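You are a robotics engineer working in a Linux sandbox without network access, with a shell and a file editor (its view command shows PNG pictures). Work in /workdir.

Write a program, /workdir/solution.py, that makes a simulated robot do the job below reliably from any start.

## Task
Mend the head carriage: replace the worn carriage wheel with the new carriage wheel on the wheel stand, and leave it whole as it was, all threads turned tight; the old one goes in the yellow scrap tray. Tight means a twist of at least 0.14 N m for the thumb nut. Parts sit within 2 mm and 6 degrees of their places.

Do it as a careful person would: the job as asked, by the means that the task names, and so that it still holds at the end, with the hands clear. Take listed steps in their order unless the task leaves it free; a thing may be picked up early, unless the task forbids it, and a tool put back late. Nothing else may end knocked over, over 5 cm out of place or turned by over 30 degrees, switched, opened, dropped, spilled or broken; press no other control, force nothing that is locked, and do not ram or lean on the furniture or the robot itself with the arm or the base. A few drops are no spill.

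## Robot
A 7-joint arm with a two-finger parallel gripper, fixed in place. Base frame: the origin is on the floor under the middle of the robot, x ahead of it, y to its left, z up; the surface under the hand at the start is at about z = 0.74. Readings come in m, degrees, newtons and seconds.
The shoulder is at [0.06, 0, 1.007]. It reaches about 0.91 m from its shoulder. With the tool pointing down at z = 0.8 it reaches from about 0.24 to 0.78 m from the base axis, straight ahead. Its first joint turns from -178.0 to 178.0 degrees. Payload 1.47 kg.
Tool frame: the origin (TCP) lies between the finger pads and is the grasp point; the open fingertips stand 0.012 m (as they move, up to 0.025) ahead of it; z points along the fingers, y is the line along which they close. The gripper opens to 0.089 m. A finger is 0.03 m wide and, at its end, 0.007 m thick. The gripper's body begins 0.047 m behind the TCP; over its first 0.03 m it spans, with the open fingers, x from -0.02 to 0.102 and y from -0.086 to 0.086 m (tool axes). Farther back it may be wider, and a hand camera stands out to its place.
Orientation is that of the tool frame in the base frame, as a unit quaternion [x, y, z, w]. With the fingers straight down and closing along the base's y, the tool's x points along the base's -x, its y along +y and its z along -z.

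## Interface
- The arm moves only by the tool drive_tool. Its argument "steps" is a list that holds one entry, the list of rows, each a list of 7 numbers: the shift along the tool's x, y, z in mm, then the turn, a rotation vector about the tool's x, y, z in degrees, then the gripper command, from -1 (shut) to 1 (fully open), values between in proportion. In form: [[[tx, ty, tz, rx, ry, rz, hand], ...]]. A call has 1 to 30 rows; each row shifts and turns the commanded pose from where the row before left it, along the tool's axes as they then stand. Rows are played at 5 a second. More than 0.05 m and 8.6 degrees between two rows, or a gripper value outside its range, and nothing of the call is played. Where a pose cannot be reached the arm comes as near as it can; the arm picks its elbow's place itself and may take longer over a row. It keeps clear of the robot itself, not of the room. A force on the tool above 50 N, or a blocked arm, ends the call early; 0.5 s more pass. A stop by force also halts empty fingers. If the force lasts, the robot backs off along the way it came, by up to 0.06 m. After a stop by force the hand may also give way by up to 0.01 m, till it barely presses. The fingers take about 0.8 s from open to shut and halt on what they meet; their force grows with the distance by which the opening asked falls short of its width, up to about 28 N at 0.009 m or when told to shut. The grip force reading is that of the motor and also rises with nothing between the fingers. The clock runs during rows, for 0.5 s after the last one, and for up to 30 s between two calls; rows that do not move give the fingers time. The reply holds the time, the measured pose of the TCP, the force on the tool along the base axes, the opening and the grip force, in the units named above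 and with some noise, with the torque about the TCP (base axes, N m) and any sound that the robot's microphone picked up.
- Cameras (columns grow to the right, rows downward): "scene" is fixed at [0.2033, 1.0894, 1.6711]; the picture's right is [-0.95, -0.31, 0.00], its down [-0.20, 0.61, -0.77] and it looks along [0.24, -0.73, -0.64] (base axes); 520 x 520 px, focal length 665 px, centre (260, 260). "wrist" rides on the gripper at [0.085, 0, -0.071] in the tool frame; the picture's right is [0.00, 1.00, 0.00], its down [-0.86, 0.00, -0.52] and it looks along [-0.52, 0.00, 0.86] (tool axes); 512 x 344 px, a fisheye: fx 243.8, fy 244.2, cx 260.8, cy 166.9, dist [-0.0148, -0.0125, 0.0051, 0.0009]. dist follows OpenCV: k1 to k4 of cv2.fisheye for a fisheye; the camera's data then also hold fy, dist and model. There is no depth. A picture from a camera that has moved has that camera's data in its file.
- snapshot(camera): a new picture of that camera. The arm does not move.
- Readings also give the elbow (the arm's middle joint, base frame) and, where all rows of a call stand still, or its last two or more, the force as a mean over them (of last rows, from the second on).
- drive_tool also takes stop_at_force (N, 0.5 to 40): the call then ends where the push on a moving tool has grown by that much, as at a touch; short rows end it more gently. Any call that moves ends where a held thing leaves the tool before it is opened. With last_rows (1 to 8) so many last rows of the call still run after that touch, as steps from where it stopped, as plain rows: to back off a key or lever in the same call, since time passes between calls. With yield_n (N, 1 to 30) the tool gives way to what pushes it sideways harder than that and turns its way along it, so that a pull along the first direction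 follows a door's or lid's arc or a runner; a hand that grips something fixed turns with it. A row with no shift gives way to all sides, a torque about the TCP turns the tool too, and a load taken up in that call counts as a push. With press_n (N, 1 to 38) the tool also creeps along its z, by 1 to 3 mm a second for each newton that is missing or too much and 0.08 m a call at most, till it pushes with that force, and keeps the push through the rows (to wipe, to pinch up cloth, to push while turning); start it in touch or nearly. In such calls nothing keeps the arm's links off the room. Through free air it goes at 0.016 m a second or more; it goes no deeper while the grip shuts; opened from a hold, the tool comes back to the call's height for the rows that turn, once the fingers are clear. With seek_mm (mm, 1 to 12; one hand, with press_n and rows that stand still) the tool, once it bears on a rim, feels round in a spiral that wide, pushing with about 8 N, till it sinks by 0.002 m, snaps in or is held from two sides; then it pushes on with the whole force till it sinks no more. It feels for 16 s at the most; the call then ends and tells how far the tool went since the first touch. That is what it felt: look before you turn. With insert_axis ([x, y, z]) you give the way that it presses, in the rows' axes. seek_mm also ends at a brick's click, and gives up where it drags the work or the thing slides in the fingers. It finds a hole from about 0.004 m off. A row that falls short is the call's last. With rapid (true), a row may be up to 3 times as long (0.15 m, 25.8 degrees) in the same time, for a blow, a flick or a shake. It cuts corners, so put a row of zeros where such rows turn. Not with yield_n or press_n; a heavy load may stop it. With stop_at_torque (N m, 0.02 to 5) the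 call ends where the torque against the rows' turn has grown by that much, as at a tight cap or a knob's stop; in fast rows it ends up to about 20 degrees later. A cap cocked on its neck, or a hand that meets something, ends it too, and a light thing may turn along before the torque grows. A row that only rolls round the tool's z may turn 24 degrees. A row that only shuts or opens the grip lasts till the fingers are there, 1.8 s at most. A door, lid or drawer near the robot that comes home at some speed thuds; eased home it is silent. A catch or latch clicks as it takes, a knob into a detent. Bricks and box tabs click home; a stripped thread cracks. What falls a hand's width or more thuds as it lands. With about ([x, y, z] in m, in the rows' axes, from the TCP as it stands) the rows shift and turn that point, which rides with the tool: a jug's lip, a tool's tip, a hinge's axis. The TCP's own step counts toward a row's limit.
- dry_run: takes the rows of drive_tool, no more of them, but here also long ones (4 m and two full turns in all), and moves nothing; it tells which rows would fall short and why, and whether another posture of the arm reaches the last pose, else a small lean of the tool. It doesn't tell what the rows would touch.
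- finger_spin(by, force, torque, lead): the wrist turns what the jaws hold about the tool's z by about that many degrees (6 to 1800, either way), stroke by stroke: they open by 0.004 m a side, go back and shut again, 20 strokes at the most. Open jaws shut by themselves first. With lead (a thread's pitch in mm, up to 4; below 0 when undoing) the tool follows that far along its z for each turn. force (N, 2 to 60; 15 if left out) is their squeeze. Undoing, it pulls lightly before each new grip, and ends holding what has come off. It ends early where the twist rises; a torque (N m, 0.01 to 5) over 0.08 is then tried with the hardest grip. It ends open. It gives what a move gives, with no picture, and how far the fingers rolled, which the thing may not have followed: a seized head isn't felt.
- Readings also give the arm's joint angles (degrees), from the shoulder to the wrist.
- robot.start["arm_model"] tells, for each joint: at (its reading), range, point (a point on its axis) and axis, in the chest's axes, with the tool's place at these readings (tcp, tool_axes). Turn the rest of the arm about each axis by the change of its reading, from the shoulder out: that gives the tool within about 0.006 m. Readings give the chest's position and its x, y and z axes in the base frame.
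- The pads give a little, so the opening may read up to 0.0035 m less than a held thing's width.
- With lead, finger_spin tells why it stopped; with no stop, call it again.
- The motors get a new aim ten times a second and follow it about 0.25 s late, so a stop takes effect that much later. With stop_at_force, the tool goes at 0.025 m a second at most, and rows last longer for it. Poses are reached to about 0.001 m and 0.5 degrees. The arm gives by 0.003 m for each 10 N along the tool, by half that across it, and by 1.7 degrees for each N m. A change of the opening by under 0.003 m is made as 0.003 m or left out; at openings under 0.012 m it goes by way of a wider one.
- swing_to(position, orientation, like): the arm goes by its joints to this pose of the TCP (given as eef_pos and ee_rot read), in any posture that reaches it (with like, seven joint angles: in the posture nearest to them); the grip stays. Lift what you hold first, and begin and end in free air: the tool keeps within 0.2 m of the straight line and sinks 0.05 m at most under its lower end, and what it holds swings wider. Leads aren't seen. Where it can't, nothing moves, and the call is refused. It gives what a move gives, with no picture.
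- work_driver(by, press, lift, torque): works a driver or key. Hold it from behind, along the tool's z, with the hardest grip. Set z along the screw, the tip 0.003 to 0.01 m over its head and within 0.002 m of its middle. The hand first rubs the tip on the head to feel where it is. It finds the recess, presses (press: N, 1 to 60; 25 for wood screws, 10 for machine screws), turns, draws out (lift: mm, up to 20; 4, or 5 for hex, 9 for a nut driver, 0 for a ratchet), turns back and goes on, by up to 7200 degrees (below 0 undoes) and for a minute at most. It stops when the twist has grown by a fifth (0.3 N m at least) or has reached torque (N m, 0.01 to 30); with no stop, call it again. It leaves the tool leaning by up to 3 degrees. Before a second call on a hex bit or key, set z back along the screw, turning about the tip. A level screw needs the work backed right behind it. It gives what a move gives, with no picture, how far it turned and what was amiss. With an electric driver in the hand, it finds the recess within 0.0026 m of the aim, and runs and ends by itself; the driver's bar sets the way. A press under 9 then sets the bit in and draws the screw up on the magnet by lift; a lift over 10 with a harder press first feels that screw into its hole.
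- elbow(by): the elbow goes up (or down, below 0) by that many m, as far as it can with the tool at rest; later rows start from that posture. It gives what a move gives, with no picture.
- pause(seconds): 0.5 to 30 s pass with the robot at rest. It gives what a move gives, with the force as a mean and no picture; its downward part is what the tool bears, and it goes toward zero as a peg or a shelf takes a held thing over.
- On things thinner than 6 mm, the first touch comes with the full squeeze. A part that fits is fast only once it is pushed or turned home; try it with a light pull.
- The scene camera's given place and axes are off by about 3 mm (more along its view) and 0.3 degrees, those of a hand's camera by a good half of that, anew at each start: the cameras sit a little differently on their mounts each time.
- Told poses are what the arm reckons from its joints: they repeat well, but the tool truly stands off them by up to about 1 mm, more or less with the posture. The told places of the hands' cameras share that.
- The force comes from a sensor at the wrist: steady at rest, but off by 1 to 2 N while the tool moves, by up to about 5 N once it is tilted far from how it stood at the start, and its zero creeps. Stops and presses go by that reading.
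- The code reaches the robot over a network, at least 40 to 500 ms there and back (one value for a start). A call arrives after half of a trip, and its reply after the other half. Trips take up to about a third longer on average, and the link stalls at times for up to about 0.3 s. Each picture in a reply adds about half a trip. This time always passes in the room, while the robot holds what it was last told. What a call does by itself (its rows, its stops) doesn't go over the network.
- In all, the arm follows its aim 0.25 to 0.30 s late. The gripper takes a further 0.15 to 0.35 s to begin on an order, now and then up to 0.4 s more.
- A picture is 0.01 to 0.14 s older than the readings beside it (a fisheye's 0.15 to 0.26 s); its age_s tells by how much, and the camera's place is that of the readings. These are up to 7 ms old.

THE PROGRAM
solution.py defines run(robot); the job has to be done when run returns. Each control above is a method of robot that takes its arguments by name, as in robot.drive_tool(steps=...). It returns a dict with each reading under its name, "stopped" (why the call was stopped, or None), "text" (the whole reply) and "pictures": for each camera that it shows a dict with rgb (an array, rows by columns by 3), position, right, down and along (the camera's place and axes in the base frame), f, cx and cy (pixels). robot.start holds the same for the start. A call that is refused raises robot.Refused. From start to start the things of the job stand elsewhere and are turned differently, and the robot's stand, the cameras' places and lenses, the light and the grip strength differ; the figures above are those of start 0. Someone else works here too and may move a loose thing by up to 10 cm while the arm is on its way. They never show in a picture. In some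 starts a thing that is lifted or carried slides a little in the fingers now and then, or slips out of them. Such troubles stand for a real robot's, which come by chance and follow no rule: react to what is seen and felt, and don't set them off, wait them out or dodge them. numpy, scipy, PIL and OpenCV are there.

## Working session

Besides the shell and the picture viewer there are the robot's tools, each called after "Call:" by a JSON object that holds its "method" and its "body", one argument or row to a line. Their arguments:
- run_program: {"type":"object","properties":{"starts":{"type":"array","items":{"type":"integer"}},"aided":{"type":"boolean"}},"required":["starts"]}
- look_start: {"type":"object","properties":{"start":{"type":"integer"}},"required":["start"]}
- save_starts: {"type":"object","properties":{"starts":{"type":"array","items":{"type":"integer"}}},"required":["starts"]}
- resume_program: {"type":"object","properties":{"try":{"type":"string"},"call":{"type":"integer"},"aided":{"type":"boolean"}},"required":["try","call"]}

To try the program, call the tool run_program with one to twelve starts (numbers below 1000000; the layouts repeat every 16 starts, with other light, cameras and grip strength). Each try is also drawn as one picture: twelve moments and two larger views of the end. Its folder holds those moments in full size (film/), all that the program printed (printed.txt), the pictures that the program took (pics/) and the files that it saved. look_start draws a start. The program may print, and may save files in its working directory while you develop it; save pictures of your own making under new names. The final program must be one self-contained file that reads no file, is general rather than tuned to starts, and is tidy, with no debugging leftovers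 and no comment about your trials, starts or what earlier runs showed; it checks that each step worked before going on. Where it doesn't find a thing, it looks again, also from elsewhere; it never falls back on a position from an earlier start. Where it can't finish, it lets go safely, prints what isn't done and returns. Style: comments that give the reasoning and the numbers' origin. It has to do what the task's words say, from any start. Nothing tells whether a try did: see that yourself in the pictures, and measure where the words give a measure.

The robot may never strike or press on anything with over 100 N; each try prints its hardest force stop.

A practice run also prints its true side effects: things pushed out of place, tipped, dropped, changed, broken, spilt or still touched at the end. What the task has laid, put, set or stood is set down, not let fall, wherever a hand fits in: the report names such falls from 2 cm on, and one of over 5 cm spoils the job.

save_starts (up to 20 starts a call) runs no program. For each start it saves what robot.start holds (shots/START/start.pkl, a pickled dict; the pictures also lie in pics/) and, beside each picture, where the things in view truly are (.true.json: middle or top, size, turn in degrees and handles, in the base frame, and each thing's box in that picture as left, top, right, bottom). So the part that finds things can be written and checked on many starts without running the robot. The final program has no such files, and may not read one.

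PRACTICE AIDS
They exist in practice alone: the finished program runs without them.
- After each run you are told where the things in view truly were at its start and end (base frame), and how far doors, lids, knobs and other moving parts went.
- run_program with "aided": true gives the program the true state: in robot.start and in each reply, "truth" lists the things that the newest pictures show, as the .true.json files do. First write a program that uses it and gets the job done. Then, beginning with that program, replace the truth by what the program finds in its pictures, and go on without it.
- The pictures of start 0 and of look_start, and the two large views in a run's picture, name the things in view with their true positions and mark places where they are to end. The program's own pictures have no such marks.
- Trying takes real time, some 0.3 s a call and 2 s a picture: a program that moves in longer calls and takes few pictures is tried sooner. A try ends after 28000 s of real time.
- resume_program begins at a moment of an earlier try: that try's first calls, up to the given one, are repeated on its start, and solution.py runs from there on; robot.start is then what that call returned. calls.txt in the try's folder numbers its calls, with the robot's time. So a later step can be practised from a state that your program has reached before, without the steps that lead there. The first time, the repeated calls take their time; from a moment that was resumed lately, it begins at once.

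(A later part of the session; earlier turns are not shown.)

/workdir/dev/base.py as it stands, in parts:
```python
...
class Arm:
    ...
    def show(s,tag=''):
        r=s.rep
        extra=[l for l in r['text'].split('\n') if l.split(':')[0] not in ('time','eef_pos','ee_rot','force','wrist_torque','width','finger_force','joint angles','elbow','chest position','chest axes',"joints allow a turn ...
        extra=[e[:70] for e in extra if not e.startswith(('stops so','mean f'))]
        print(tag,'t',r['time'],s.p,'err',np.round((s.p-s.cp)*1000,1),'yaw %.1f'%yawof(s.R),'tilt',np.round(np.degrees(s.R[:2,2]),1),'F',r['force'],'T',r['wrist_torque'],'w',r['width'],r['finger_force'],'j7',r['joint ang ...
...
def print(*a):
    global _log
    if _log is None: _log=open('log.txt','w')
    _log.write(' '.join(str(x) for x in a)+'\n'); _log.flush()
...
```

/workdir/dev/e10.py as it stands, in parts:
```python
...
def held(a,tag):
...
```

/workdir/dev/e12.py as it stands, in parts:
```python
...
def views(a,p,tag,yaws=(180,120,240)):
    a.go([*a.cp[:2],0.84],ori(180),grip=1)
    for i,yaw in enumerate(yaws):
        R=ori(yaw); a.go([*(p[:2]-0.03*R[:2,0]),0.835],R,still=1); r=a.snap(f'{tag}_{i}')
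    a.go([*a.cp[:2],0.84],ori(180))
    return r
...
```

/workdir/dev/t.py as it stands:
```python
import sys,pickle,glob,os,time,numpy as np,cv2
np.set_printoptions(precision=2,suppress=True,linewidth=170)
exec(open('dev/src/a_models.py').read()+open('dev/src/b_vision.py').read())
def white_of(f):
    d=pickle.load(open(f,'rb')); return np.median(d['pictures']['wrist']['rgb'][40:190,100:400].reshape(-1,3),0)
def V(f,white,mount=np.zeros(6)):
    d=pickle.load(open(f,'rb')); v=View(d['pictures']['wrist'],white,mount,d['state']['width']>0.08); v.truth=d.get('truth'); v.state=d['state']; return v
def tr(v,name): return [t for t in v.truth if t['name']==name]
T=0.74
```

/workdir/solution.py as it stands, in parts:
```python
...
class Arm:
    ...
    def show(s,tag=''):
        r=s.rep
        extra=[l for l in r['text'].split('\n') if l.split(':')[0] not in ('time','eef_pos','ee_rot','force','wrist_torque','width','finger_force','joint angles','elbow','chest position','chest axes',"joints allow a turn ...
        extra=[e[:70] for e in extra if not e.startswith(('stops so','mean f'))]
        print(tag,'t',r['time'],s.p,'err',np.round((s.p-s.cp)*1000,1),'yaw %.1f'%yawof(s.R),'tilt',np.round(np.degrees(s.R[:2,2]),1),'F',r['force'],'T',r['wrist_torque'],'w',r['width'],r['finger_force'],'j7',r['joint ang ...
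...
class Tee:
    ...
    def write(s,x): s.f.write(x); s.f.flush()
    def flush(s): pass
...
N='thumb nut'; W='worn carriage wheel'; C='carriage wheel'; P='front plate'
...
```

```bash
cd /workdir && for s in 0 1 2 3 5 6 9 13 14; do echo == $s; grep -B4 -A2 '^first' runs/012_start$s/log.txt | grep -v '^--' | cut -c1-200 | grep -E "first|stop|thumb" | head -12; done 2>/dev/null | head -70; grep -rh -i "in reach\|fall short" runs/*/printed.txt runs/*/log.txt runs/*/calls.txt 2>/dev/null | cut -c1-400 | sort | uniq -c | sort -rn | head -8
```

```text
== 0
      thumb nut [0.566, 0.167, 0.792] -80.0 2 [0.785, 0.8]
go t 628.2 [0.5661 0.1659 0.8087] err [0.1 0.1 4.7] yaw -94.9 tilt [-0.1  0.2] F [0.4, -0.4, -0.8] T [0.06, 0.12, -0.01] w 0.0235 27.8 j7 -65.6 ['stopped in row 14: the force on the tool changed by as
      thumb nut [0.566, 0.166, 0.785] -80.0 0 [0.778, 0.792]
first t 630.5 [0.5667 0.1654 0.8083] err [ 0.6 -0.5 -0.4] yaw -155.0 tilt [0. 0.] F [1.1, -2.3, -0.5] T [-0.03, 0.07, 0.02] w 0.0235 27.4 j7 -9.3 []
      thumb nut [0.505, 0.138, 0.793] 75.0 2 [0.785, 0.8]
go t 785.2 [0.5054 0.137  0.8078] err [ 0.6 -0.5  3.8] yaw -150.1 tilt [-0.1  0.2] F [1.2, -0.7, -0.7] T [0.09, 0.07, 0.0] w 0.0235 28.1 j7 -12.6 ['stopped in row 21: the force on the tool changed by 
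      thumb nut [0.505, 0.138, 0.785] 75.0 0 [0.778, 0.792]
first t 787.3 [0.5053 0.1371 0.8077] err [-0.1  0.1 -0.1] yaw 150.1 tilt [ 0.3 -0.2] F [3.5, -1.0, -1.8] T [0.04, 0.11, 0.03] w 0.0235 27.5 j7 45.9 []
      thumb nut [0.567, 0.11, 0.792] 80.0 0 [0.785, 0.799]
go t 942.3 [0.566  0.109  0.8096] err [0.  0.1 5.6] yaw 155.4 tilt [0.3 0.3] F [0.3, -0.2, -1.1] T [0.03, 0.09, 0.01] w 0.0235 27.3 j7 35.3 ['stopped in row 12: the force on the tool changed by as muc
      thumb nut [0.566, 0.11, 0.787] 80.0 1 [0.78, 0.794]
first t 944.5 [0.5659 0.109  0.8093] err [-0.1  0.  -0.3] yaw 95.5 tilt [ 0. -0.] F [0.2, -0.5, -0.9] T [0.06, 0.03, 0.0] w 0.0235 27.8 j7 91.7 []
== 1
== 2
      thumb nut [0.765, 0.018, 0.792] 70.0 0 [0.785, 0.8]
go t 584.4 [0.7656 0.0156 0.8098] err [-0.1 -1.5  5.8] yaw -95.1 tilt [ 0.3 -0.2] F [2.7, -1.0, -1.1] T [-0.06, -0.09, -0.01] w 0.0239 27.9 j7 -79.1 ['stopped in row 14: the force on the tool changed 
      thumb nut [0.766, 0.016, 0.785] 68.0 0 [0.778, 0.792]
first t 586.0 [0.7654 0.0158 0.8096] err [-0.2  0.2 -0.2] yaw -155.0 tilt [ 0.1 -0.1] F [1.2, -2.9, -1.4] T [0.0, -0.08, 0.02] w 0.0239 28.3 j7 -22.6 []
      thumb nut [0.705, -0.013, 0.792] 74.0 0 [0.785, 0.799]
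go t 736.1 [ 0.7056 -0.0118  0.8078] err [0.4 0.  3.8] yaw -150.1 tilt [-0.1  0.2] F [0.7, 0.8, -0.2] T [-0.07, -0.11, 0.01] w 0.0236 28.5 j7 -29.2 ['stopped in row 16: the force on the tool changed b
      thumb nut [0.705, -0.012, 0.785] 74.0 0 [0.778, 0.792]
first t 737.8 [ 0.7055 -0.0126  0.8076] err [-0.1 -0.8 -0.2] yaw 150.1 tilt [0.  0.1] F [-0.3, -0.2, -0.3] T [-0.06, -0.07, -0.01] w 0.0236 27.9 j7 25.3 []
      thumb nut [0.765, -0.039, 0.792] 77.0 0 [0.785, 0.799]
go t 882.5 [ 0.7662 -0.0404  0.8107] err [ 0.7 -0.8  6.7] yaw 155.3 tilt [ 0.3 -0.3] F [1.8, -1.3, 0.4] T [-0.14, -0.1, -0.02] w 0.0243 28.0 j7 19.9 ['stopped in row 12: the force on the tool changed 
      thumb nut [0.766, -0.04, 0.785] 91.0 0 [0.778, 0.792]
first t 884.0 [ 0.7656 -0.041   0.8103] err [-0.6 -0.6 -0.4] yaw 95.2 tilt [-0.1  0.1] F [-0.5, -2.4, -0.2] T [-0.04, -0.23, 0.02] w 0.0243 27.4 j7 76.6 []
== 3
== 5
      thumb nut [0.716, 0.118, 0.791] -110.0 0 [0.784, 0.798]
go t 663.9 [0.7161 0.1161 0.8108] err [ 0.1 -0.6  6.8] yaw -95.2 tilt [-0.  -0.2] F [-0.3, -1.0, 0.4] T [-0.01, -0.04, 0.0] w 0.0236 28.3 j7 -69.3 ['stopped in row 11: the force on the tool changed by
      thumb nut [0.716, 0.115, 0.786] -110.0 6 [0.778, 0.795]
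first t 666.1 [0.7169 0.1157 0.811 ] err [ 0.8 -0.4  0.2] yaw -155.4 tilt [-0.1 -0.2] F [0.8, -2.1, 0.5] T [-0.07, -0.09, -0.01] w 0.0236 27.8 j7 -13.9 []
      thumb nut [0.655, 0.088, 0.793] 64.0 0 [0.786, 0.8]
go t 831.1 [0.6551 0.0869 0.8081] err [ 0.7 -0.3  4.1] yaw -149.8 tilt [0.2 0.2] F [1.3, -0.7, -0.2] T [0.08, -0.05, 0.0] w 0.0243 27.8 j7 -18.7 ['stopped in row 16: the force on the tool changed by a
      thumb nut [0.655, 0.088, 0.785] 64.0 0 [0.778, 0.792]
first t 833.2 [0.6551 0.0873 0.808 ] err [ 0.   0.4 -0.1] yaw 150.5 tilt [ 0.1 -0. ] F [2.2, -0.2, -0.9] T [0.13, -0.21, 0.02] w 0.0243 27.8 j7 35.9 []
      thumb nut [0.716, 0.06, 0.79] 80.0 0 [0.783, 0.798]
go t 989.2 [0.7161 0.059  0.8099] err [ 0.3 -0.7  5.9] yaw 155.2 tilt [ 0.3 -0.2] F [0.3, -0.9, 0.5] T [0.11, 0.0, 0.0] w 0.0236 27.5 j7 28.5 ['stopped in row 17: the force on the tool changed by as m
      thumb nut [0.716, 0.06, 0.785] 80.0 0 [0.778, 0.792]
first t 991.5 [0.7162 0.059  0.8098] err [ 0.1  0.  -0.1] yaw 94.9 tilt [ 0.  -0.3] F [0.1, -1.1, -0.4] T [0.09, 0.03, 0.01] w 0.0236 28.2 j7 83.7 []
== 6
== 9
      thumb nut [0.615, 0.068, 0.792] 72.0 0 [0.785, 0.799]
go t 612.5 [0.6153 0.0673 0.8104] err [-0.6  0.8  6.4] yaw -94.9 tilt [-0.1 -0.2] F [0.1, 0.4, 0.8] T [-0.07, 0.0, -0.01] w 0.0241 28.1 j7 -80.1 ['stopped in row 15: the force on the tool changed by a
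      thumb nut [0.615, 0.068, 0.787] 72.0 0 [0.78, 0.794]
first t 614.4 [0.6162 0.066  0.8103] err [ 0.9 -1.3 -0.1] yaw -154.9 tilt [-0.1 -0.4] F [1.6, -1.8, -0.4] T [-0.12, -0.01, -0.01] w 0.0241 27.7 j7 -24.4 []
      thumb nut [0.556, 0.037, 0.792] 69.0 1 [0.785, 0.799]
go t 769.4 [0.5551 0.0376 0.8081] err [-0.4 -0.3  4.1] yaw -149.7 tilt [-0.1 -0.1] F [-0.7, 0.6, 0.4] T [-0.1, -0.09, -0.03] w 0.0244 28.1 j7 -28.7 ['stopped in row 19: the force on the tool changed b
      thumb nut [0.555, 0.038, 0.785] 69.0 0 [0.778, 0.792]
first t 771.2 [0.5552 0.0377 0.8079] err [ 0.1  0.1 -0.2] yaw 150.2 tilt [-0.3  0.1] F [-3.0, 1.9, 1.2] T [0.0, 0.01, -0.01] w 0.0244 27.3 j7 27.8 []
      thumb nut [0.616, 0.01, 0.792] 79.0 0 [0.785, 0.799]
go t 926.3 [0.6162 0.0095 0.8104] err [-0.2  0.5  6.4] yaw 155.3 tilt [ 0.1 -0.1] F [0.0, 0.7, -0.3] T [-0.1, -0.01, -0.03] w 0.0235 28.0 j7 18.7 ['stopped in row 12: the force on the tool changed by 
      thumb nut [0.616, 0.01, 0.787] 79.0 2 [0.78, 0.795]
first t 928.2 [0.6163 0.0091 0.81  ] err [ 0.1 -0.4 -0.4] yaw 95.1 tilt [ 0. -0.] F [-0.3, 0.5, -0.3] T [-0.08, -0.03, -0.03] w 0.0235 28.1 j7 73.8 []
== 13
== 14
      1 [0.782, -0.16, 0.76] {'stopped': None, 'text': 'would fall short: row 1 (row 1: joint 7 at its end (1 is at the shoulder); short by 0.022 m and 0.0 degrees; no clear posture reaches the last pose from here; it does with the tool turned by [0.0, -30.0, 0.0] degrees about the base axes)', 'would fall short': 'row 1 (row 1: joint 7 at its end (1 is at the shoulder); short by 0.022 m and 0.0 degrees; 
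      1 [0.766, -0.04, 0.85] {'stopped': None, 'text': 'every row is in reach', 'every row is in reach': '', 'truth': [{'name': 'carriage wheel', 'centre': [0.566, 0.166, 0.759], 'size': [0.024, 0.024, 0.01], 'yaw': -90.0, 'tilt': 0, 'foot_top_z': [0.754, 0.764]}, {'name': 'carriage wheel', 'centre': [0.403, -0.022, 0.757], 'size': [0.024, 0.024, 0.01], 'yaw': -59.0, 'tilt': 0, 'foot_top_z': [0.752, 0.762
      1 [0.766, -0.04, 0.78] {'stopped': None, 'text': 'every row is in reach', 'every row is in reach': '', 'truth': [{'name': 'carriage wheel', 'centre': [0.566, 0.166, 0.759], 'size': [0.024, 0.024, 0.01], 'yaw': -90.0, 'tilt': 0, 'foot_top_z': [0.754, 0.764]}, {'name': 'carriage wheel', 'centre': [0.403, -0.022, 0.757], 'size': [0.024, 0.024, 0.01], 'yaw': -59.0, 'tilt': 0, 'foot_top_z': [0.752, 0.762
      1 [0.753, -0.1, 0.76] {'stopped': None, 'text': 'every row is in reach', 'every row is in reach': '', 'truth': [{'name': 'carriage wheel', 'centre': [0.566, 0.166, 0.759], 'size': [0.024, 0.024, 0.01], 'yaw': -90.0, 'tilt': 0, 'foot_top_z': [0.754, 0.764]}, {'name': 'carriage wheel', 'centre': [0.403, -0.022, 0.757], 'size': [0.024, 0.024, 0.01], 'yaw': -59.0, 'tilt': 0, 'foot_top_z': [0.752, 0.762]
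```

```bash
cd /workdir && cat > dev/src/a_models.py <<'EOF'
"""Replace the worn wheel of the head carriage.

The three thumb nuts are unscrewed and the front plate is lifted off; the worn wheel goes into the
scrap tray and the new one onto its stud; plate and nuts go back and the nuts are tightened.
Every step looks at its part with the wrist camera, acts, and looks again until the part is seen
where it belongs, so a part that was moved or has slipped is simply found and fetched anew.

Lengths are in metres and angles in degrees. The hand's attitude is (yaw, pitch, roll): at zero
the fingers point down and the camera is on the side away from the robot; positive pitch lowers
the camera. Sizes of the parts and the fingers were measured in rectified camera pictures.
"""
from dataclasses import dataclass, field
from functools import partial

import cv2
import numpy as np
from scipy.optimize import least_squares, minimize
from scipy.spatial.transform import Rotation

UP = np.array([0.0, 0.0, 1.0])


class Mishap(Exception):
    """A step went wrong in a way that is worth another attempt."""


class GiveUp(Exception):
    """The job cannot be finished."""


# ---------------------------------------------------------------------------------- geometry

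def rotation(yaw=0.0, pitch=0.0, roll=0.0):
    return Rotation.from_euler("ZYX", [yaw, pitch, roll], degrees=True).as_matrix()


def angles_of(axes):
    return Rotation.from_matrix(axes).as_euler("ZYX", degrees=True)


def wrap(angle):
    return (angle + 180.0) % 360.0 - 180.0


def heading(vector):
    return np.degrees(np.arctan2(vector[1], vector[0]))


def apart(a, b):
    """Horizontal distance."""
    return np.linalg.norm(np.asarray(a)[..., :2] - np.asarray(b)[..., :2], axis=-1)


def at_height(point, z):
    return np.array([point[0], point[1], z])


@dataclass
class Pose:
    position: np.ndarray
    axes: np.ndarray = field(default_factory=partial(np.eye, 3))

    def apply(self, points):
        return np.asarray(points) @ self.axes.T + self.position

    def __matmul__(self, other):
        return Pose(self.apply(other.position), self.axes @ other.axes)

    def inverse(self):
        return Pose(-self.position @ self.axes, self.axes.T)

    def shifted(self, shift):
        return Pose(self.position + shift, self.axes)

    def at_height(self, z):
        return Pose(at_height(self.position, z), self.axes)

    def towards(self, other, share):
        """The pose on the way to another; the yaw never passes 180, where the wrist has its stops."""
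        first, last = angles_of(self.axes), angles_of(other.axes)
        return Pose(self.position + share * (other.position - self.position),
                    rotation(*(first + share * (last - first))))

    def way_to(self, other, step, turn):
        """Poses up to the other one that lie at most `step` and `turn` apart."""
        count = max(np.linalg.norm(other.position - self.position) / step,
                    abs(angles_of(other.axes) - angles_of(self.axes)).sum() / turn)
        return [self.towards(other, share) for share in np.linspace(0, 1, int(count) + 2)[1:]]

    @property
    def z(self):
        return self.position[2]

    @property
    def yaw(self):
        return heading(self.axes[:, 0])

    @property
    def tilt(self):
        return np.degrees(np.arccos(np.clip(self.axes[2, 2], -1.0, 1.0)))


def prism(corners, radius, low, high):
    """Points up to 4 mm apart on both rims of a prism whose outline rounds the given corners."""
    turn = np.linspace(0.0, 2 * np.pi, 24, endpoint=False)
    circle = radius * np.column_stack([np.cos(turn), np.sin(turn)])
    hull = cv2.convexHull(np.float32([corner + circle for corner in corners]).reshape(-1, 2))[:, 0]
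    rim = np.vstack([np.linspace(a, b, 1 + int(apart(a, b) / 0.004), endpoint=False)
                     for a, b in zip(hull, np.roll(hull, -1, axis=0))])
    return np.vstack([np.column_stack([rim, np.full(len(rim), z)]) for z in (low, high)])


def cylinder(radius, low, high):
    return prism([(0.0, 0.0)], radius, low, high)


def box(half_x, half_y, low, high):
    return prism([(x, y) for x in (-half_x, half_x) for y in (-half_y, half_y)], 1e-4, low, high)


def level_grid(centre, counts, step, yaw=0.0):
    """Points of a horizontal grid that reaches `counts` steps to either side of the centre."""
    x, y = np.meshgrid(*(np.arange(-n, n + 1) * step for n in counts), indexing="ij")
    return Pose(centre, rotation(yaw)).apply(np.stack([x, y, np.zeros_like(x)], axis=-1))


# ------------------------------------------------------------------------------------- parts

MARK_STEP = 0.0004  # grid of the rectified pictures in which marks are matched: under one pixel


def ring_pattern(radii_mm, shades, centres=((0.0, 0.0),)):
    """Picture of rings round the centres with the given shade at each radius; NaN at other radii."""
    count = round((radii_mm[-1] / 1000 + np.max(centres)) / MARK_STEP)
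    grid = level_grid(np.zeros(3), (count, count), MARK_STEP)
    radius = np.min([apart(grid, centre) for centre in centres], axis=0) * 1000
    return np.float32(np.interp(radius, radii_mm, shades, left=np.nan, right=np.nan))


@dataclass(eq=False)
class Kind:
    """A kind of part, in a frame whose origin is the grasp point and whose z is up in use."""
    colour: str
    solids: list                # convex solids as (points, 1 if they show the colour, else 0)
    width: float = 0.0          # between the pads
    mark: np.ndarray = None     # pattern on the top face that pins down the position
    mark_z: float = 0.0

    def __post_init__(self):
        self.points = np.vstack([points for points, _ in self.solids])
        self.bottom = self.points[:, 2].min()
        self.radius = apart(self.points, (0.0, 0.0)).max()


# The studs in the frame of the front plate: the rear pair, then the one at the apex.
STUDS = np.array([[0.023, -0.028, 0.0], [0.023, 0.028, 0.0], [-0.038, 0.0, 0.0]])
BORE = cylinder(0.0026, 0.0, 0.0)

# The marks: the nut's dark bore, the bearing's two bright races, the two screws on the block.
NUT = Kind("gold", [(cylinder(0.0055, -0.0093, -0.0047), 1), (cylinder(0.0123, -0.0047, 0.0047), 1)],
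           0.024, ring_pattern([0, 2.0, 3.2, 5.5], [0.3, 0, 1, 1]), 0.0047)
WHEEL = Kind("", [(cylinder(0.012, -0.005, 0.005), 1)],
             0.024, ring_pattern([2.4, 3.7, 5.2, 5.9, 7.4, 8.4], [0.3, 0.9, 0, 0, 1, 0.6]), 0.005)
PLATE = Kind("red", [(STUDS - 0.0195 * UP, 1),                       # its spacers
                     (prism(STUDS[:, :2], 0.012, -0.013, -0.010), 1),
                     (box(0.011, 0.009, -0.010, 0.007), 0)],         # the black block on it
             0.018, ring_pattern([0, 2.0, 3.4, 6.0], [1, 1, 0, 0], [(-0.006, 0), (0.006, 0)]), 0.008)
TRAY = Kind("yellow", [(prism([(x, y) for x in (-0.044, 0.044) for y in (-0.054, 0.054)],
                              0.006, 0.0, 0.025), 1)])
STAND = Kind("green", [(box(0.025, 0.025, 0.0, 0.004), 1)])

# Heights over the table of the parts' grasp points when they are in place, and of the studs' tips.
NUT_SEAT, WHEEL_SEAT, PLATE_SEAT, STUD_TIP = 0.0428, 0.019, 0.0435, 0.039
WHEEL_ON_STAND, TRAY_FLOOR = 0.017, 0.004

# What stays of the carriage, over the table under the plate's origin: base, back plate and studs.
CARRIAGE = [box(0.049, 0.048, 0.0, 0.004) - [0.0085, 0.0, 0.0], prism(STUDS[:, :2], 0.012, 0.0, 0.012),
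            *(stud + cylinder(0.003, 0.0, STUD_TIP) for stud in STUDS)]
CARRIAGE_RADIUS = 0.075  # with its fixing tabs


@dataclass(eq=False)
class Part:
    name: str
    kind: Kind
    pose: Pose                  # as last seen, or where it was last let go of
    seat: Pose = None           # its place on the carriage
    seated: bool = True         # known to be on its stud, from where nobody can have moved it
    level: bool = True          # lies flat on something of known height
    lost: bool = False          # has left the fingers and has not been seen since
    worn: bool = False
    tight: bool = False
    blocked_yaws: list = field(default_factory=list)  # at which the fingers could not get round it


EOF
cat > dev/src/b_vision.py <<'EOF'
# ------------------------------------------------------------------------------------ vision

# Hue range (degrees) and least saturation of each colour, once the table is made neutral grey.
# Brass has a hue of 39 and the tray of 48; saturations are half of what the surfaces show.
COLOURS = {"gold": (24, 43.5, 0.37), "yellow": (44, 62, 0.4), "red": (-15, 15, 0.5),
           "green": (110, 160, 0.28)}
MARK_MATCH = 0.45    # a mark in plain view correlates by 0.7 to 0.95, other things by up to 0.44
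OUTLINE_MATCH = 0.6  # a part in plain view fills its outline by 0.8 to 0.98
WORN_SHADE = 0.4     # against the table, a sound black tyre has 0.15 to 0.3, a worn grey one 0.5 to 0.7


class View:
    """A picture of the wrist camera together with the camera's model."""

    def __init__(self, picture, white, mount, fingers_open):
        self.raw = picture["rgb"]
        self.rgb = np.float32(self.raw / white)
        self.grey = self.rgb.mean(axis=2)
        self.focal = np.array([picture["f"], picture["fy"]])
        self.centre = np.array([picture["cx"], picture["cy"]])
        self.distortion = np.asarray(picture["dist"])
        u, _, vt = np.linalg.svd(np.column_stack([picture[k] for k in ("right", "down", "along")]))
        self.told = Pose(np.asarray(picture["position"], float), u @ vt)
        self.remount(mount)
        self.maps = {}
        # The fingers fill the picture from 25 rows under its centre, but for the gap between open
        # ones; the lens leaves the corners black.
        rows, columns = np.indices(self.grey.shape) - self.centre[::-1, None, None]
        gap = fingers_open & (abs(columns) < 70) & (rows < 120)
        self.seen = np.float32(((rows < 25) | gap) & (np.hypot(rows, columns) < 245))

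    def remount(self, mount):
        """Correct the told camera pose by a shift and a rotation vector in the camera's frame."""
        self.pose = self.told @ Pose(mount[:3], Rotation.from_rotvec(mount[3:]).as_matrix())

    def project(self, points):
        local = (np.asarray(points) - self.pose.position) @ self.pose.axes
        radius = np.hypot(local[..., 0], local[..., 1]) + 1e-12
        angle = np.arctan2(radius, local[..., 2])
        bent = angle * np.polyval([*self.distortion[::-1], 1.0], angle * angle)
        return local[..., :2] * (bent / radius)[..., None] * self.focal + self.centre

    def sample(self, image, points):
        pixels = np.float32(self.project(points))
        return cv2.remap(image, pixels[..., 0], pixels[..., 1], cv2.INTER_LINEAR)

    def ignore(self, part):
        """Blank out a known part, so that it is not taken for a like one."""
        outline = self.project(part.pose.apply(1.1 * part.kind.points))
        cv2.fillConvexPoly(self.seen, cv2.convexHull(np.int32(outline.round())), 0)
        self.maps.clear()

    def evidence(self, colour):
        """Per pixel: 1 where the colour shows, -1 where another does, 0 where there is no telling."""
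        if colour not in self.maps:
            hue, saturation, value = cv2.split(
                cv2.cvtColor(cv2.GaussianBlur(self.rgb, (0, 0), 0.8), cv2.COLOR_RGB2HSV))
            low, high, least = COLOURS[colour]
            shows = ((hue - low) % 360 < high - low) & (saturation > least) & (value > 0.15)
            result = np.float32(np.where(shows, 1, -1))
            if colour == "gold":
                # Glare clips the red channel first, which turns brass yellow and then white.
                glare = (self.raw[..., 0] > 245) & (self.rgb[..., 1] > 0.7 * self.rgb[..., 0])
                result[glare] = saturation[glare] > 0.2
                surround = cv2.morphologyEx(value, cv2.MORPH_CLOSE, np.ones((13, 13), np.uint8))
                result[value < 0.55 * surround] = -1  # the bore
            elif colour == "red":
                result[self.evidence("gold") >= 0] = 0  # nuts may hide the plate's corners
            self.maps[colour] = result * self.seen
        return self.maps[colour]

    def overlap(self, kind, pose):
        """Evidence summed over the pixels that the part would colour, and their number."""
        solids = list(kind.solids)
        if kind is NUT:
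            facing = (self.pose.position - pose.position) @ pose.axes[:, 2] > 0
            solids.append((BORE + UP * (NUT.mark_z if facing else NUT.bottom), 0))
        outlines = [self.project(pose.apply(points)) for points, _ in solids]
        size = np.array(self.grey.shape[::-1])
        low = np.clip(np.vstack(outlines).min(axis=0), 0, size - 1).astype(int)
        high = np.clip(np.vstack(outlines).max(axis=0) + 2, low + 1, size).astype(int)
        # Drawn at three times the resolution, so that the sum changes smoothly with the pose.
        canvas = np.zeros(3 * (high - low)[::-1], np.uint8)
        for outline, (_, shows) in zip(outlines, solids):
            corners = np.int32(((outline - low) * 3 + 1) * 16)
            cv2.fillConvexPoly(canvas, cv2.convexHull(corners), 255 * shows, shift=4)
        cover = cv2.resize(canvas, tuple(high - low), interpolation=cv2.INTER_AREA) / np.float32(255)
        found = self.evidence(kind.colour)[low[1]:high[1], low[0]:high[0]]
        return float((cover * found).sum()), float((cover * abs(found)).sum())

    def blob_scores(self, kind, places):
        """On a level grid: how much more of the part's colour shows within its size than round it."""
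        size = kind.radius / apart(places[0, 0], places[0, 1])
        shows = np.maximum(self.sample(self.evidence(kind.colour), places), 0)
        return cv2.GaussianBlur(shows, (0, 0), 0.4 * size) - cv2.GaussianBlur(shows, (0, 0), 1.2 * size)

    def mark_scores(self, kind, pose, reach):
        """Correlation with the part's mark for level shifts of up to `reach`, and the shifted places."""
        margin = len(kind.mark) // 2
        grid = level_grid(pose.position, [round(reach / MARK_STEP) + margin] * 2, MARK_STEP, pose.yaw)
        patch = self.sample(self.grey, grid + kind.mark_z * UP)
        # A faint checker keeps blank patches from correlating by chance.
        patch += 0.015 * (np.indices(patch.shape).sum(axis=0) % 2 * 2 - 1)
        scores = cv2.matchTemplate(patch, np.nan_to_num(kind.mark), cv2.TM_CCOEFF_NORMED,
                                   mask=np.uint8(np.isfinite(kind.mark)))
        return scores, grid[margin:-margin, margin:-margin]

    def seen_mark_scores(self, kind, pose, reach):
        """The same, with nothing counted that belongs to the fingers or to an ignored part."""
        scores, places = self.mark_scores(kind, pose, reach)
        return scores * self.sample(self.seen, places + kind.mark_z * UP), places

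    def find_mark(self, kind, pose, reach=0.006):
        """Where the level part lies, near the given pose and at its height; None if it does not."""
        scores, places = self.mark_scores(kind, pose, reach)
        peak = places[np.unravel_index(scores.argmax(), scores.shape)]
        if scores.max() < MARK_MATCH or apart(peak, pose.position) > reach - MARK_STEP:
            return None
        weights = np.maximum(scores - 0.85 * scores.max(), 0) * (apart(places, peak) < 0.002)
        return np.tensordot(weights, places, 2) / weights.sum()

    def candidates(self, kind, centre, reach):
        """Places round `centre`, and at its height, where the picture may show such a part; best first."""
        if kind is WHEEL:
            (scores, places), least = self.seen_mark_scores(kind, Pose(centre), reach), MARK_MATCH
        else:
            places = level_grid(centre, [round(reach / 0.002)] * 2, 0.002)
            scores, least = self.blob_scores(kind, places), 0.2  # a whole part scores about 0.6
        found = []
        while scores.max() > least and len(found) < 6:
            found.append(places[np.unravel_index(scores.argmax(), scores.shape)])
            scores[apart(places, found[-1]) < 1.6 * kind.radius] = least
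        return found

    def tyre_shade(self, position):
        return float(np.median(self.sample(self.grey, [position + cylinder(0.010, 0.004, 0.004)])))

    def bare_table(self, places):
        """Which places of a grid on the table show nothing but its even grey top."""
        smooth = cv2.GaussianBlur(self.rgb, (0, 0), 1.2) + 0.02
        colourful = smooth.min(axis=2) < 0.85 * smooth.max(axis=2)
        edges = cv2.morphologyEx(np.log(smooth.mean(axis=2)), cv2.MORPH_GRADIENT, np.ones((3, 3))) > 0.07
        plain = self.sample(self.seen * ~(colourful | edges), places) > 0.9
        # Walls, floor and paper are plain as well, but edges part them from the table.
        plain = cv2.erode(np.uint8(plain), np.ones((3, 3)))
        _, labels = cv2.connectedComponents(plain, connectivity=4)
        middle = labels[apart(places, places.mean(axis=(0, 1))) < 0.15]
        return labels == np.bincount(middle, minlength=2)[1:].argmax() + 1


def fit_outline(views, kind, start, table, free, rounds):
    """Pose whose outline best covers the part's colour, with the evidence for it and its match.

    `free` indexes what may change among x, y, z and the turns about these axes.
    """
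    def varied(base, values):
        change = np.zeros(6)
        change[free] = values
        turn = Rotation.from_rotvec(change[3:] / kind.radius).as_matrix()
        return Pose(base.position + change[:3], turn @ base.axes)

    def cost(values):
        trial = varied(pose, values)
        sunk = max(table - 0.001 - trial.apply(kind.points)[:, 2].min(), 0.0)
        return 30 * sunk - sum(view.overlap(kind, trial)[0] for view in views) / area

    pose = start
    area = sum(view.overlap(kind, start)[1] for view in views) + 1.0
    for size in 0.3 * kind.radius * 0.4 ** np.arange(rounds):
        simplex = np.vstack([np.zeros(len(free)), size * np.eye(len(free))])
        pose = varied(pose, minimize(cost, simplex[0], method="Nelder-Mead", options={
            "initial_simplex": simplex, "xatol": size / 25, "fatol": 1.0}).x)
    found, expected = np.sum([view.overlap(kind, pose) for view in views], axis=0)
    return pose, found, found / max(expected, 0.5 * area)


def best_outline(views, kind, starts, table, free):
    """The best fit that the starting poses lead to, or None if even that is a poor match."""
    rough = sorted((fit_outline(views, kind, start, table, free, 1) for start in starts),
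                   key=lambda fit: -fit[1])
    pose, _, match = max((fit_outline(views, kind, fit[0], table, free, 3) for fit in rough[:3]),
                         key=lambda fit: fit[1])
    return pose if match > OUTLINE_MATCH else None


def likely_turns(views, kind, position):
    """The level poses at the position that suit the pictures best."""
    return sorted((Pose(position, rotation(yaw)) for yaw in range(-180, 180, 20)),
                  key=lambda pose: -sum(view.overlap(kind, pose)[0] for view in views))[:6]


def fit_level(views, kind, position, table):
    """Pose of a part that stands level at the height of `position`; one view will do."""
    return best_outline(views, kind, likely_turns(views, kind, position), table, [0, 1, 5])


def fit_mark(views, kind, place, reach, heights):
    """Pose of a level part from where its mark coincides in several views, or None."""
    best, found = MARK_MATCH, None
    for z in heights:
        matches = [view.seen_mark_scores(kind, Pose(at_height(place, z)), reach) for view in views]
        # Something may hide the mark from one side, so the poorest view counts less.
        scores = np.average(np.sort([scores for scores, _ in matches], axis=0), axis=0,
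                            weights=[0.3] + [1.0] * (len(views) - 1))
        if scores.max() > best:
            best = scores.max()
            found = Pose(matches[0][1][np.unravel_index(scores.argmax(), scores.shape)])
    return found


def fit_part(views, kind, place, table):
    """Pose of the part near `place`, however it lies, from several views; None if there is none."""
    if kind is WHEEL:  # it always falls flat, as its tread is a narrow ridge
        return fit_mark(views, WHEEL, place, 0.02, table + np.arange(0.003, 0.046, 0.001))
    # Where the views agree on the colour gives a first position, whatever the part lies on.
    cloud = np.stack([level_grid(at_height(place, table + z), (24, 24), kind.radius / 8)
                      for z in np.arange(0.005, 0.055, 0.005)])
    agreed = np.sum([[view.blob_scores(kind, layer) for layer in cloud] for view in views], axis=0)
    middle = cloud[np.unravel_index(agreed.argmax(), agreed.shape)]
    if kind is PLATE:
        return best_outline(views, PLATE, likely_turns(views, PLATE, middle + 0.01 * UP), table, range(6))
    attitudes = [(0, 0), (0, 180)] + [(yaw, 75) for yaw in range(0, 360, 60)]
    pose = best_outline(views, NUT, [Pose(middle, rotation(*a)) for a in attitudes], table, range(6))
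    if pose is not None and pose.tilt < 22:  # the outline leaves the tilt open by about 15 degrees
        return fit_mark(views, NUT, pose.position, 0.005, pose.z + np.arange(-0.008, 0.008, 0.001))
    return pose


def fit_mount(views, plate):
    """Error of the camera's mounting and the plate's exact pose, from the nuts' bores in several views.

    Turning the hand moves the camera's error round with it, which tells it from the plate's.
    """
    nuts = STUDS + (NUT_SEAT - PLATE_SEAT) * UP
    sightings = []
    for view in views:
        for nut in nuts:
            found = view.find_mark(NUT, Pose(plate.apply(nut)), 0.008)
            if found is not None:
                sightings.append((view, nut + NUT.mark_z * UP, view.project(found + NUT.mark_z * UP)))

    def moved(values):
        return Pose(plate.position + [*values[6:8], 0.0], rotation(plate.yaw + values[8]))

    def misfit(values):
        for view in views:
            view.remount(values[:6])
        pixels = [view.project(moved(values).apply(bore)) - pixel for view, bore, pixel in sightings]
        # Scaled by what is to be expected: half a pixel, and the mount's stated 2 mm and 0.2 degrees.
        return np.concatenate([np.ravel(pixels) / 0.5, values[:3] / 0.002, values[3:6] / np.radians(0.2)])

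    if len(sightings) <= 2 * len(views):
        raise Mishap("the thumb nuts are not in sight")
    result = least_squares(misfit, np.zeros(9), loss="soft_l1", x_scale=[0.002] * 8 + [1.0])
    if np.median(abs(result.fun)) > 2:
        raise Mishap("the views of the carriage do not agree")
    return result.x[:6], moved(result.x)


EOF
cat > dev/t6.py <<'EOF'
exec(open('dev/t.py').read())
ims=[]
for s,r in [(s,'008') for s in (2,3,4,5,6,7,8,9,11,13,14,15)]:
    d=f'runs/{r}_start{s}/'; w=white_of(d+'o0.pkl'); o=V(d+'o0.pkl',w)
    c=np.array(tr(o,'front plate')[0]['centre'])
    t0=time.time()
    res=[(round(apart(p,c)*1000),(lambda f: None if f is None else (round(f.yaw),round(apart(f.position,c+[0.0075,0,0])*1000)))(fit_level([o],PLATE,at_height(p,T+PLATE_SEAT),T))) for p in o.candidates(PLATE,np.array([0.6,0.05,T+0.033]),0.45)]
    ty=fit_level([o],TRAY,at_height(o.candidates(TRAY,at_height(c,T+0.012),0.4)[0],T),T)
    print(s,res,(ty.position-tr(o,'scrap tray')[0]['centre'])*1000,ty.yaw,'%.1f'%(time.time()-t0))
    pl=level_grid(at_height(c,T),(100,130),0.003); m=o.bare_table(pl)
    im=o.sample(o.raw,pl).copy(); im[m]=im[m]//2+np.uint8([0,100,0])
    ims.append(im[::-1,::-1])
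cv2.imwrite('tmp/a.png',cv2.resize(np.vstack([np.hstack(ims[i:i+4]) for i in (0,4,8)])[...,::-1],None,fx=1.5,fy=1.5))
EOF
python3 dev/t6.py
```

```text
2 [(8, (0, 2))] [  1.    4.6 -12. ] -89.96184905699039 0.4
3 [(10, (0, 2)), (444, (-69, 500))] [  0.05   5.44 -12.  ] -90.11315803845292 0.6
4 [(10, None), (440, None), (198, (-16, 210))] [  1.     5.93 -12.  ] -90.05283686513106 0.7
5 [(8, (0, 1)), (439, None)] [ -0.47   1.87 -12.  ] -90.20973257029188 0.6
6 [(8, (0, 3)), (440, None)] [ -0.28   6.01 -12.  ] -89.65580136765885 0.6
7 [(8, (0, 3)), (439, None)] [ -1.32   6.11 -12.  ] -90.1274508030642 0.6
8 [(8, (0, 1))] [ -1.54   1.45 -12.  ] -90.11527389933065 0.4
9 [(10, None), (440, None)] [  2.56   2.6  -12.  ] -90.28694450670484 0.6
11 [(10, None), (438, None)] [  0.28   5.23 -12.  ] -89.66958152460178 0.5
13 [(10, (0, 3)), (440, None)] [  0.08   4.54 -12.  ] -89.84983007768069 0.5
14 [(10, (0, 2)), (440, (-64, 504))] [  1.48   3.66 -12.  ] -90.12243831499504 0.5
15 [(8, (0, 1)), (444, None)] [  0.09   0.59 -12.  ] -70.94742410279177 0.5
```

View /workdir/tmp/a.png

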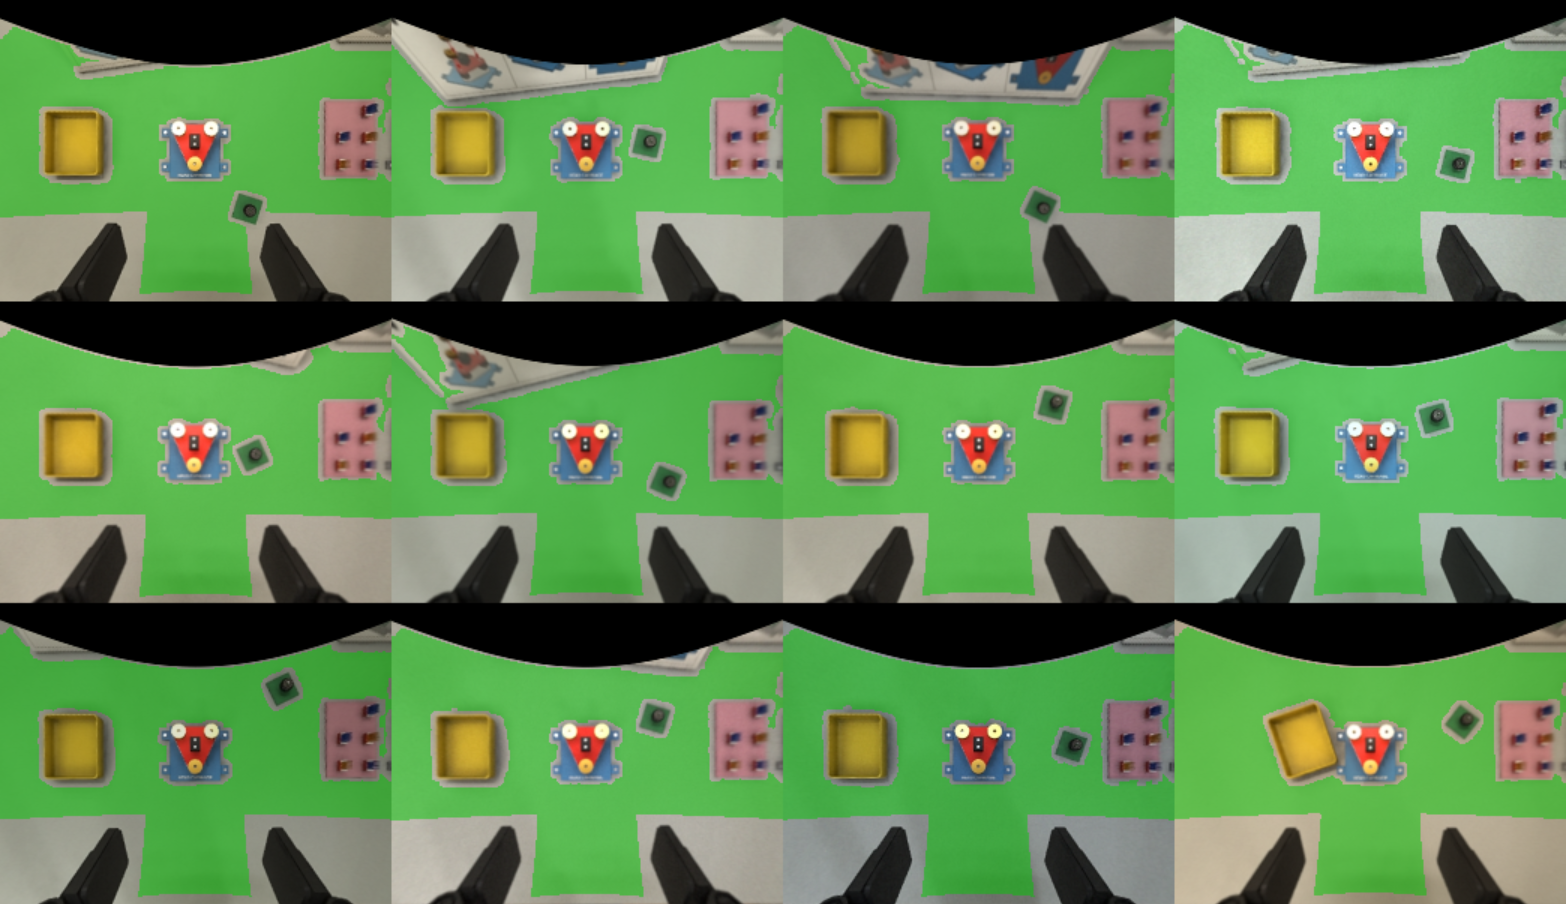

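```bash
cd /workdir && python3 - <<'EOF'
s=open('dev/src/b_vision.py').read()
old=s[s.index('            if colour == "gold":\n'):s.index("            self.maps[colour] = result * self.seen")]
new='''            # Glare clips the red channel first, which turns brass yellow and then white.
            glare = (self.raw[..., 0] > 245) & (self.rgb[..., 1] > 0.7 * self.rgb[..., 0])
            if colour == "gold":
                result[glare] = saturation[glare] > 0.2
                surround = cv2.morphologyEx(value, cv2.MORPH_CLOSE, np.ones((13, 13), np.uint8))
                result[value < 0.55 * surround] = -1  # the bore
            elif colour == "red":
                result[glare | (self.evidence("gold") > 0)] = 0  # nuts may hide the plate's corners
'''
s=s.replace(old,new)
open('dev/src/b_vision.py','w').write(s)
EOF
sed -i 's/^    print(s,res,/    print(s,res,"%.2f"%fit_outline([o],PLATE,Pose(at_height(c+[0.0075,0,0],T+PLATE_SEAT)),T,[0,1,5],2)[2],/' dev/t6.py; python3 dev/t6.py
cat > dev/src/c_arm.py <<'EOF'
# --------------------------------------------------------------------------------------- arm

SHOULDER = np.array([0.06, 0.0, 1.007])
WIDE_OPEN, SHUT = 0.0887, 0.0
FINGERTIP = 0.0032  # by which the fingertips reach past the grasp point when they are 30 mm apart
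# The hand's frame has z up and its origin, the grasp point, 21 mm ahead of the TCP: the parts are low.
TOOL_IN_HAND = Pose(0.021 * UP, np.diag([1.0, -1.0, -1.0]))
YAW_LIMIT = 150     # against the arm's own bearing; the last joint's stops lie a little beyond


def bearing(point):
    return heading(point - SHOULDER)


def row_pose(row):
    return Pose(np.array(row[:3]) / 1000, Rotation.from_rotvec(row[3:6], degrees=True).as_matrix())


def hand_points(opening):
    """The undersides of pads, finger ribs, knuckles, body and wrist in the hand's frame."""
    def patch(xs, ys, z):
        return [(x, side * y, z) for x in xs for y in ys for side in (-1, 1)]

    inner = opening / 2
    return np.array(patch(np.linspace(-0.015, 0.015, 11), inner + np.array([0.0, 0.0035, 0.007]), -FINGERTIP)
                    + patch(np.linspace(-0.015, 0.015, 7), inner + np.array([0.010, 0.014]), 0.006)
                    + patch(np.linspace(-0.015, 0.015, 4), inner + np.array([0.025, 0.04]), 0.035)
                    + patch(np.linspace(-0.02, 0.11, 8), np.linspace(0.01, 0.086, 5), 0.068)
                    + sum((patch([-0.045], [0.01, 0.04], z) for z in np.arange(0.1, 0.25, 0.02)), []))


class Arm:
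    """Moves the hand, and keeps track of where it was sent and of whether it still holds its part."""

    def __init__(self, robot):
        self.robot = robot
        self.opening = WIDE_OPEN
        self.holding = False
        self.note(robot.start)
        self.aim = self.hand

    def note(self, reply):
        self.reading = reply
        tool = Pose(np.array(reply["eef_pos"]), Rotation.from_quat(reply["ee_rot"]).as_matrix())
        self.hand = tool @ TOOL_IN_HAND.inverse()

    @property
    def empty(self):
        """Whether the fingers have met: no part is under 14 mm thick."""
        return self.reading["width"] < 0.010

    def row(self, sink=0.0, turn=0.0, opening=None):
        """A row that goes down the tool's axis and turns clockwise about it."""
        opening = self.opening if opening is None else opening
        return [0.0, 0.0, round(sink * 1000, 1), 0.0, 0.0, float(turn), 2 * opening / WIDE_OPEN - 1]

    def rows_through(self, goals, step, turn=8.0):
        rows, tool = [], self.aim @ TOOL_IN_HAND
        for start, goal in zip([self.aim, *goals], goals):
            for pose in start.way_to(goal, step, turn):
                # The robot takes shifts to 0.1 mm; rounding here lets the next row make up for it.
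                change = tool.inverse() @ pose @ TOOL_IN_HAND
                rows.append(np.round(change.position * 1000, 1).tolist()
                            + Rotation.from_matrix(change.axes).as_rotvec(degrees=True).round(2).tolist()
                            + self.row()[6:])
                tool = tool @ row_pose(rows[-1])
        return rows

    def play(self, rows, **options):
        """Play the rows; False if they were cut short."""
        for first in range(0, len(rows), 30):
            batch = rows[first:first + 30]
            self.note(self.robot.drive_tool(steps=[batch], **options))
            tool = self.aim @ TOOL_IN_HAND
            for row in batch:
                tool = tool @ row_pose(row)
            self.aim = tool @ TOOL_IN_HAND.inverse()
            short = self.reading["stopped"] or np.linalg.norm(self.aim.position - self.hand.position) > 0.008
            if short or "press_n" in options:
                self.aim = self.hand
            if self.holding and (self.empty or "left the tool" in str(self.reading["stopped"])):
                self.holding = False
                raise Mishap("the part slipped out of the fingers")
            if short:
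                return False
        return True

    def move(self, *goals, step=0.04):
        """Go through free air. The row at rest lets the pictures, which lag, catch up."""
        if not self.play(self.rows_through(goals, step) + [self.row()]):
            raise Mishap("the arm did not get to where it was sent")
        # Half of the difference is friction in the joints, the other half is worth making up for.
        self.aim = self.aim.towards(self.hand, 0.5)

    def settle(self, goal):
        """Get as near to the pose as the joints' friction allows."""
        for _ in range(3):
            self.move(goal)
            error = goal.inverse() @ self.hand
            if np.linalg.norm(error.position) < 0.0004 and abs(error.yaw) < 0.3:
                return
            self.aim = self.hand

    def feel(self, goal, step, force):
        """Go towards the pose until something pushes back; True if it did."""
        return not self.play(self.rows_through([goal], step), stop_at_force=force)

    def fingers(self, opening):
        self.opening = opening
        self.holding = self.holding and opening == SHUT
        self.play([self.row()])

    def reaches(self, *goals):
        if any(abs(wrap(goal.yaw - bearing(goal.position))) > YAW_LIMIT or abs(goal.yaw) > 170
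               for goal in goals):
            return False
        return "would fall short" not in self.robot.dry_run(steps=[self.rows_through(goals, 0.3, 45)])

    def swing(self, goal):
        """Go by the joints into a plain posture: elbow up, forearm in the arm's plane."""
        tool = goal @ TOOL_IN_HAND
        self.note(self.robot.swing_to(position=tool.position.tolist(),
                                      orientation=Rotation.from_matrix(tool.axes).as_quat().tolist(),
                                      like=[float(bearing(goal.position)), 10, 0, 110, 0, 60, 0]))
        self.aim = self.hand

    @property
    def twisted(self):
        return max(abs(self.reading["joint angles"][joint]) for joint in (2, 4)) > 35


EOF
cat > dev/src/d_bench.py <<'EOF'
# ------------------------------------------------------------------------------------- bench

class Bench:
    """What is known of the table and the things on it, as maps round the carriage."""
    CELL, CELLS = 0.002, 220

    def __init__(self, table):
        self.table = table
        self.carriage = None        # the pose of the front plate when it is in place
        self.tray = None
        self.parts = []
        self.places = self.room = self.surveyed = None

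    def chart(self, view):
        self.places = level_grid(at_height(self.carriage.position, self.table), [self.CELLS] * 2, self.CELL)
        bare = view.bare_table(self.places)
        self.room = ndimage.distance_transform_edt(bare) * self.CELL
        # The table with the small things that stand on it; beyond may be something tall like the leaflet.
        grown = ndimage.distance_transform_edt(~bare) * self.CELL < 0.04
        self.surveyed = ndimage.distance_transform_edt(ndimage.binary_fill_holes(grown)) * self.CELL > 0.04
        self.tray = self.find_tray(view, self.carriage.position, 0.45) or self.tray

    def find_tray(self, view, near, reach):
        for place in view.candidates(TRAY, at_height(near, self.table + 0.012), reach):
            pose = fit_level([view], TRAY, at_height(place, self.table), self.table)
            if pose is not None:
                return pose
        return None

    def cells(self, points):
        """Index into the maps."""
        index = np.round((np.asarray(points)[..., :2] - self.places[0, 0, :2]) / self.CELL).astype(int)
        return tuple(np.moveaxis(np.clip(index, 0, 2 * self.CELLS), -1, 0))

    def heights(self, without):
        """Maps of the top of everything but one part: as it is, and widened by 4 mm."""
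        solids = [self.carriage.at_height(self.table).apply(points) for points in CARRIAGE]
        solids += [part.pose.apply(points) for part in self.parts if part is not without and not part.lost
                   for points, _ in part.kind.solids]
        tops = np.full(self.room.shape, self.table, np.float32)
        for points in sorted(solids, key=lambda points: points[:, 2].max()):
            outline = cv2.convexHull(np.int32(np.column_stack(self.cells(points)[::-1])))
            cv2.fillConvexPoly(tops, outline, float(points[:, 2].max()))
        if self.tray is not None:
            rim = self.tray.apply(TRAY.points)
            np.maximum.at(tops, self.cells(rim), rim[:, 2])
        return tops, cv2.dilate(tops, cv2.getStructuringElement(cv2.MORPH_ELLIPSE, (5, 5)))

    def crowding(self, heights, hand, opening):
        """A cost for the hand's pose: 0 if clear, about 1 if close to something, far more if in it."""
        points = hand.apply(hand_points(opening))
        cells = self.cells(points)
        inside, close = (np.clip((tops[cells] - points[:, 2]) / 0.002, 0, 1).sum() for tops in heights)
        return inside + 0.15 * close + 0.03 * (~self.surveyed[cells]).sum()

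    def clear_height(self, heights, start, goal, points):
        """Height at which the hand, with these points riding on it, passes 5 mm over everything."""
        lift = []
        for pose in start.at_height(0.0).way_to(goal.at_height(0.0), 0.004, 4.0):
            passing = pose.apply(points)
            # Loose things may have been moved into the way; the tallest of them has 27 mm.
            lift.append((np.maximum(heights[1][self.cells(passing)], self.table + 0.028) - passing[:, 2]).max())
        return max(lift) + 0.005

    def free_spots(self, radius, near, without=None):
        """Places on the bare table with that much room round them, nearest first."""
        reach = apart(self.places, SHOULDER)
        # Between these distances the hand can point down at any yaw.
        free = (self.room > radius) & (reach > 0.32) & (reach < 0.68)
        for part in self.parts:
            if part is not without and not part.lost:
                free &= apart(self.places, part.pose.position) > radius + part.kind.radius
        scores = np.where(free, -apart(self.places, near), -np.inf)
        spots = []
        while np.isfinite(scores.max()) and len(spots) < 12:
            spots.append(self.places[np.unravel_index(scores.argmax(), scores.shape)])
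            scores[apart(self.places, spots[-1]) < 0.04] = -np.inf
        return spots

    def occupy(self, place):
        self.room = np.minimum(self.room, apart(self.places, place))

    def safe_to_visit(self, place):
        """Over the known table, or at least not behind the carriage."""
        return (self.surveyed[self.cells(place)]
                or 0.25 < apart(place, SHOULDER) < apart(self.carriage.position, SHOULDER))

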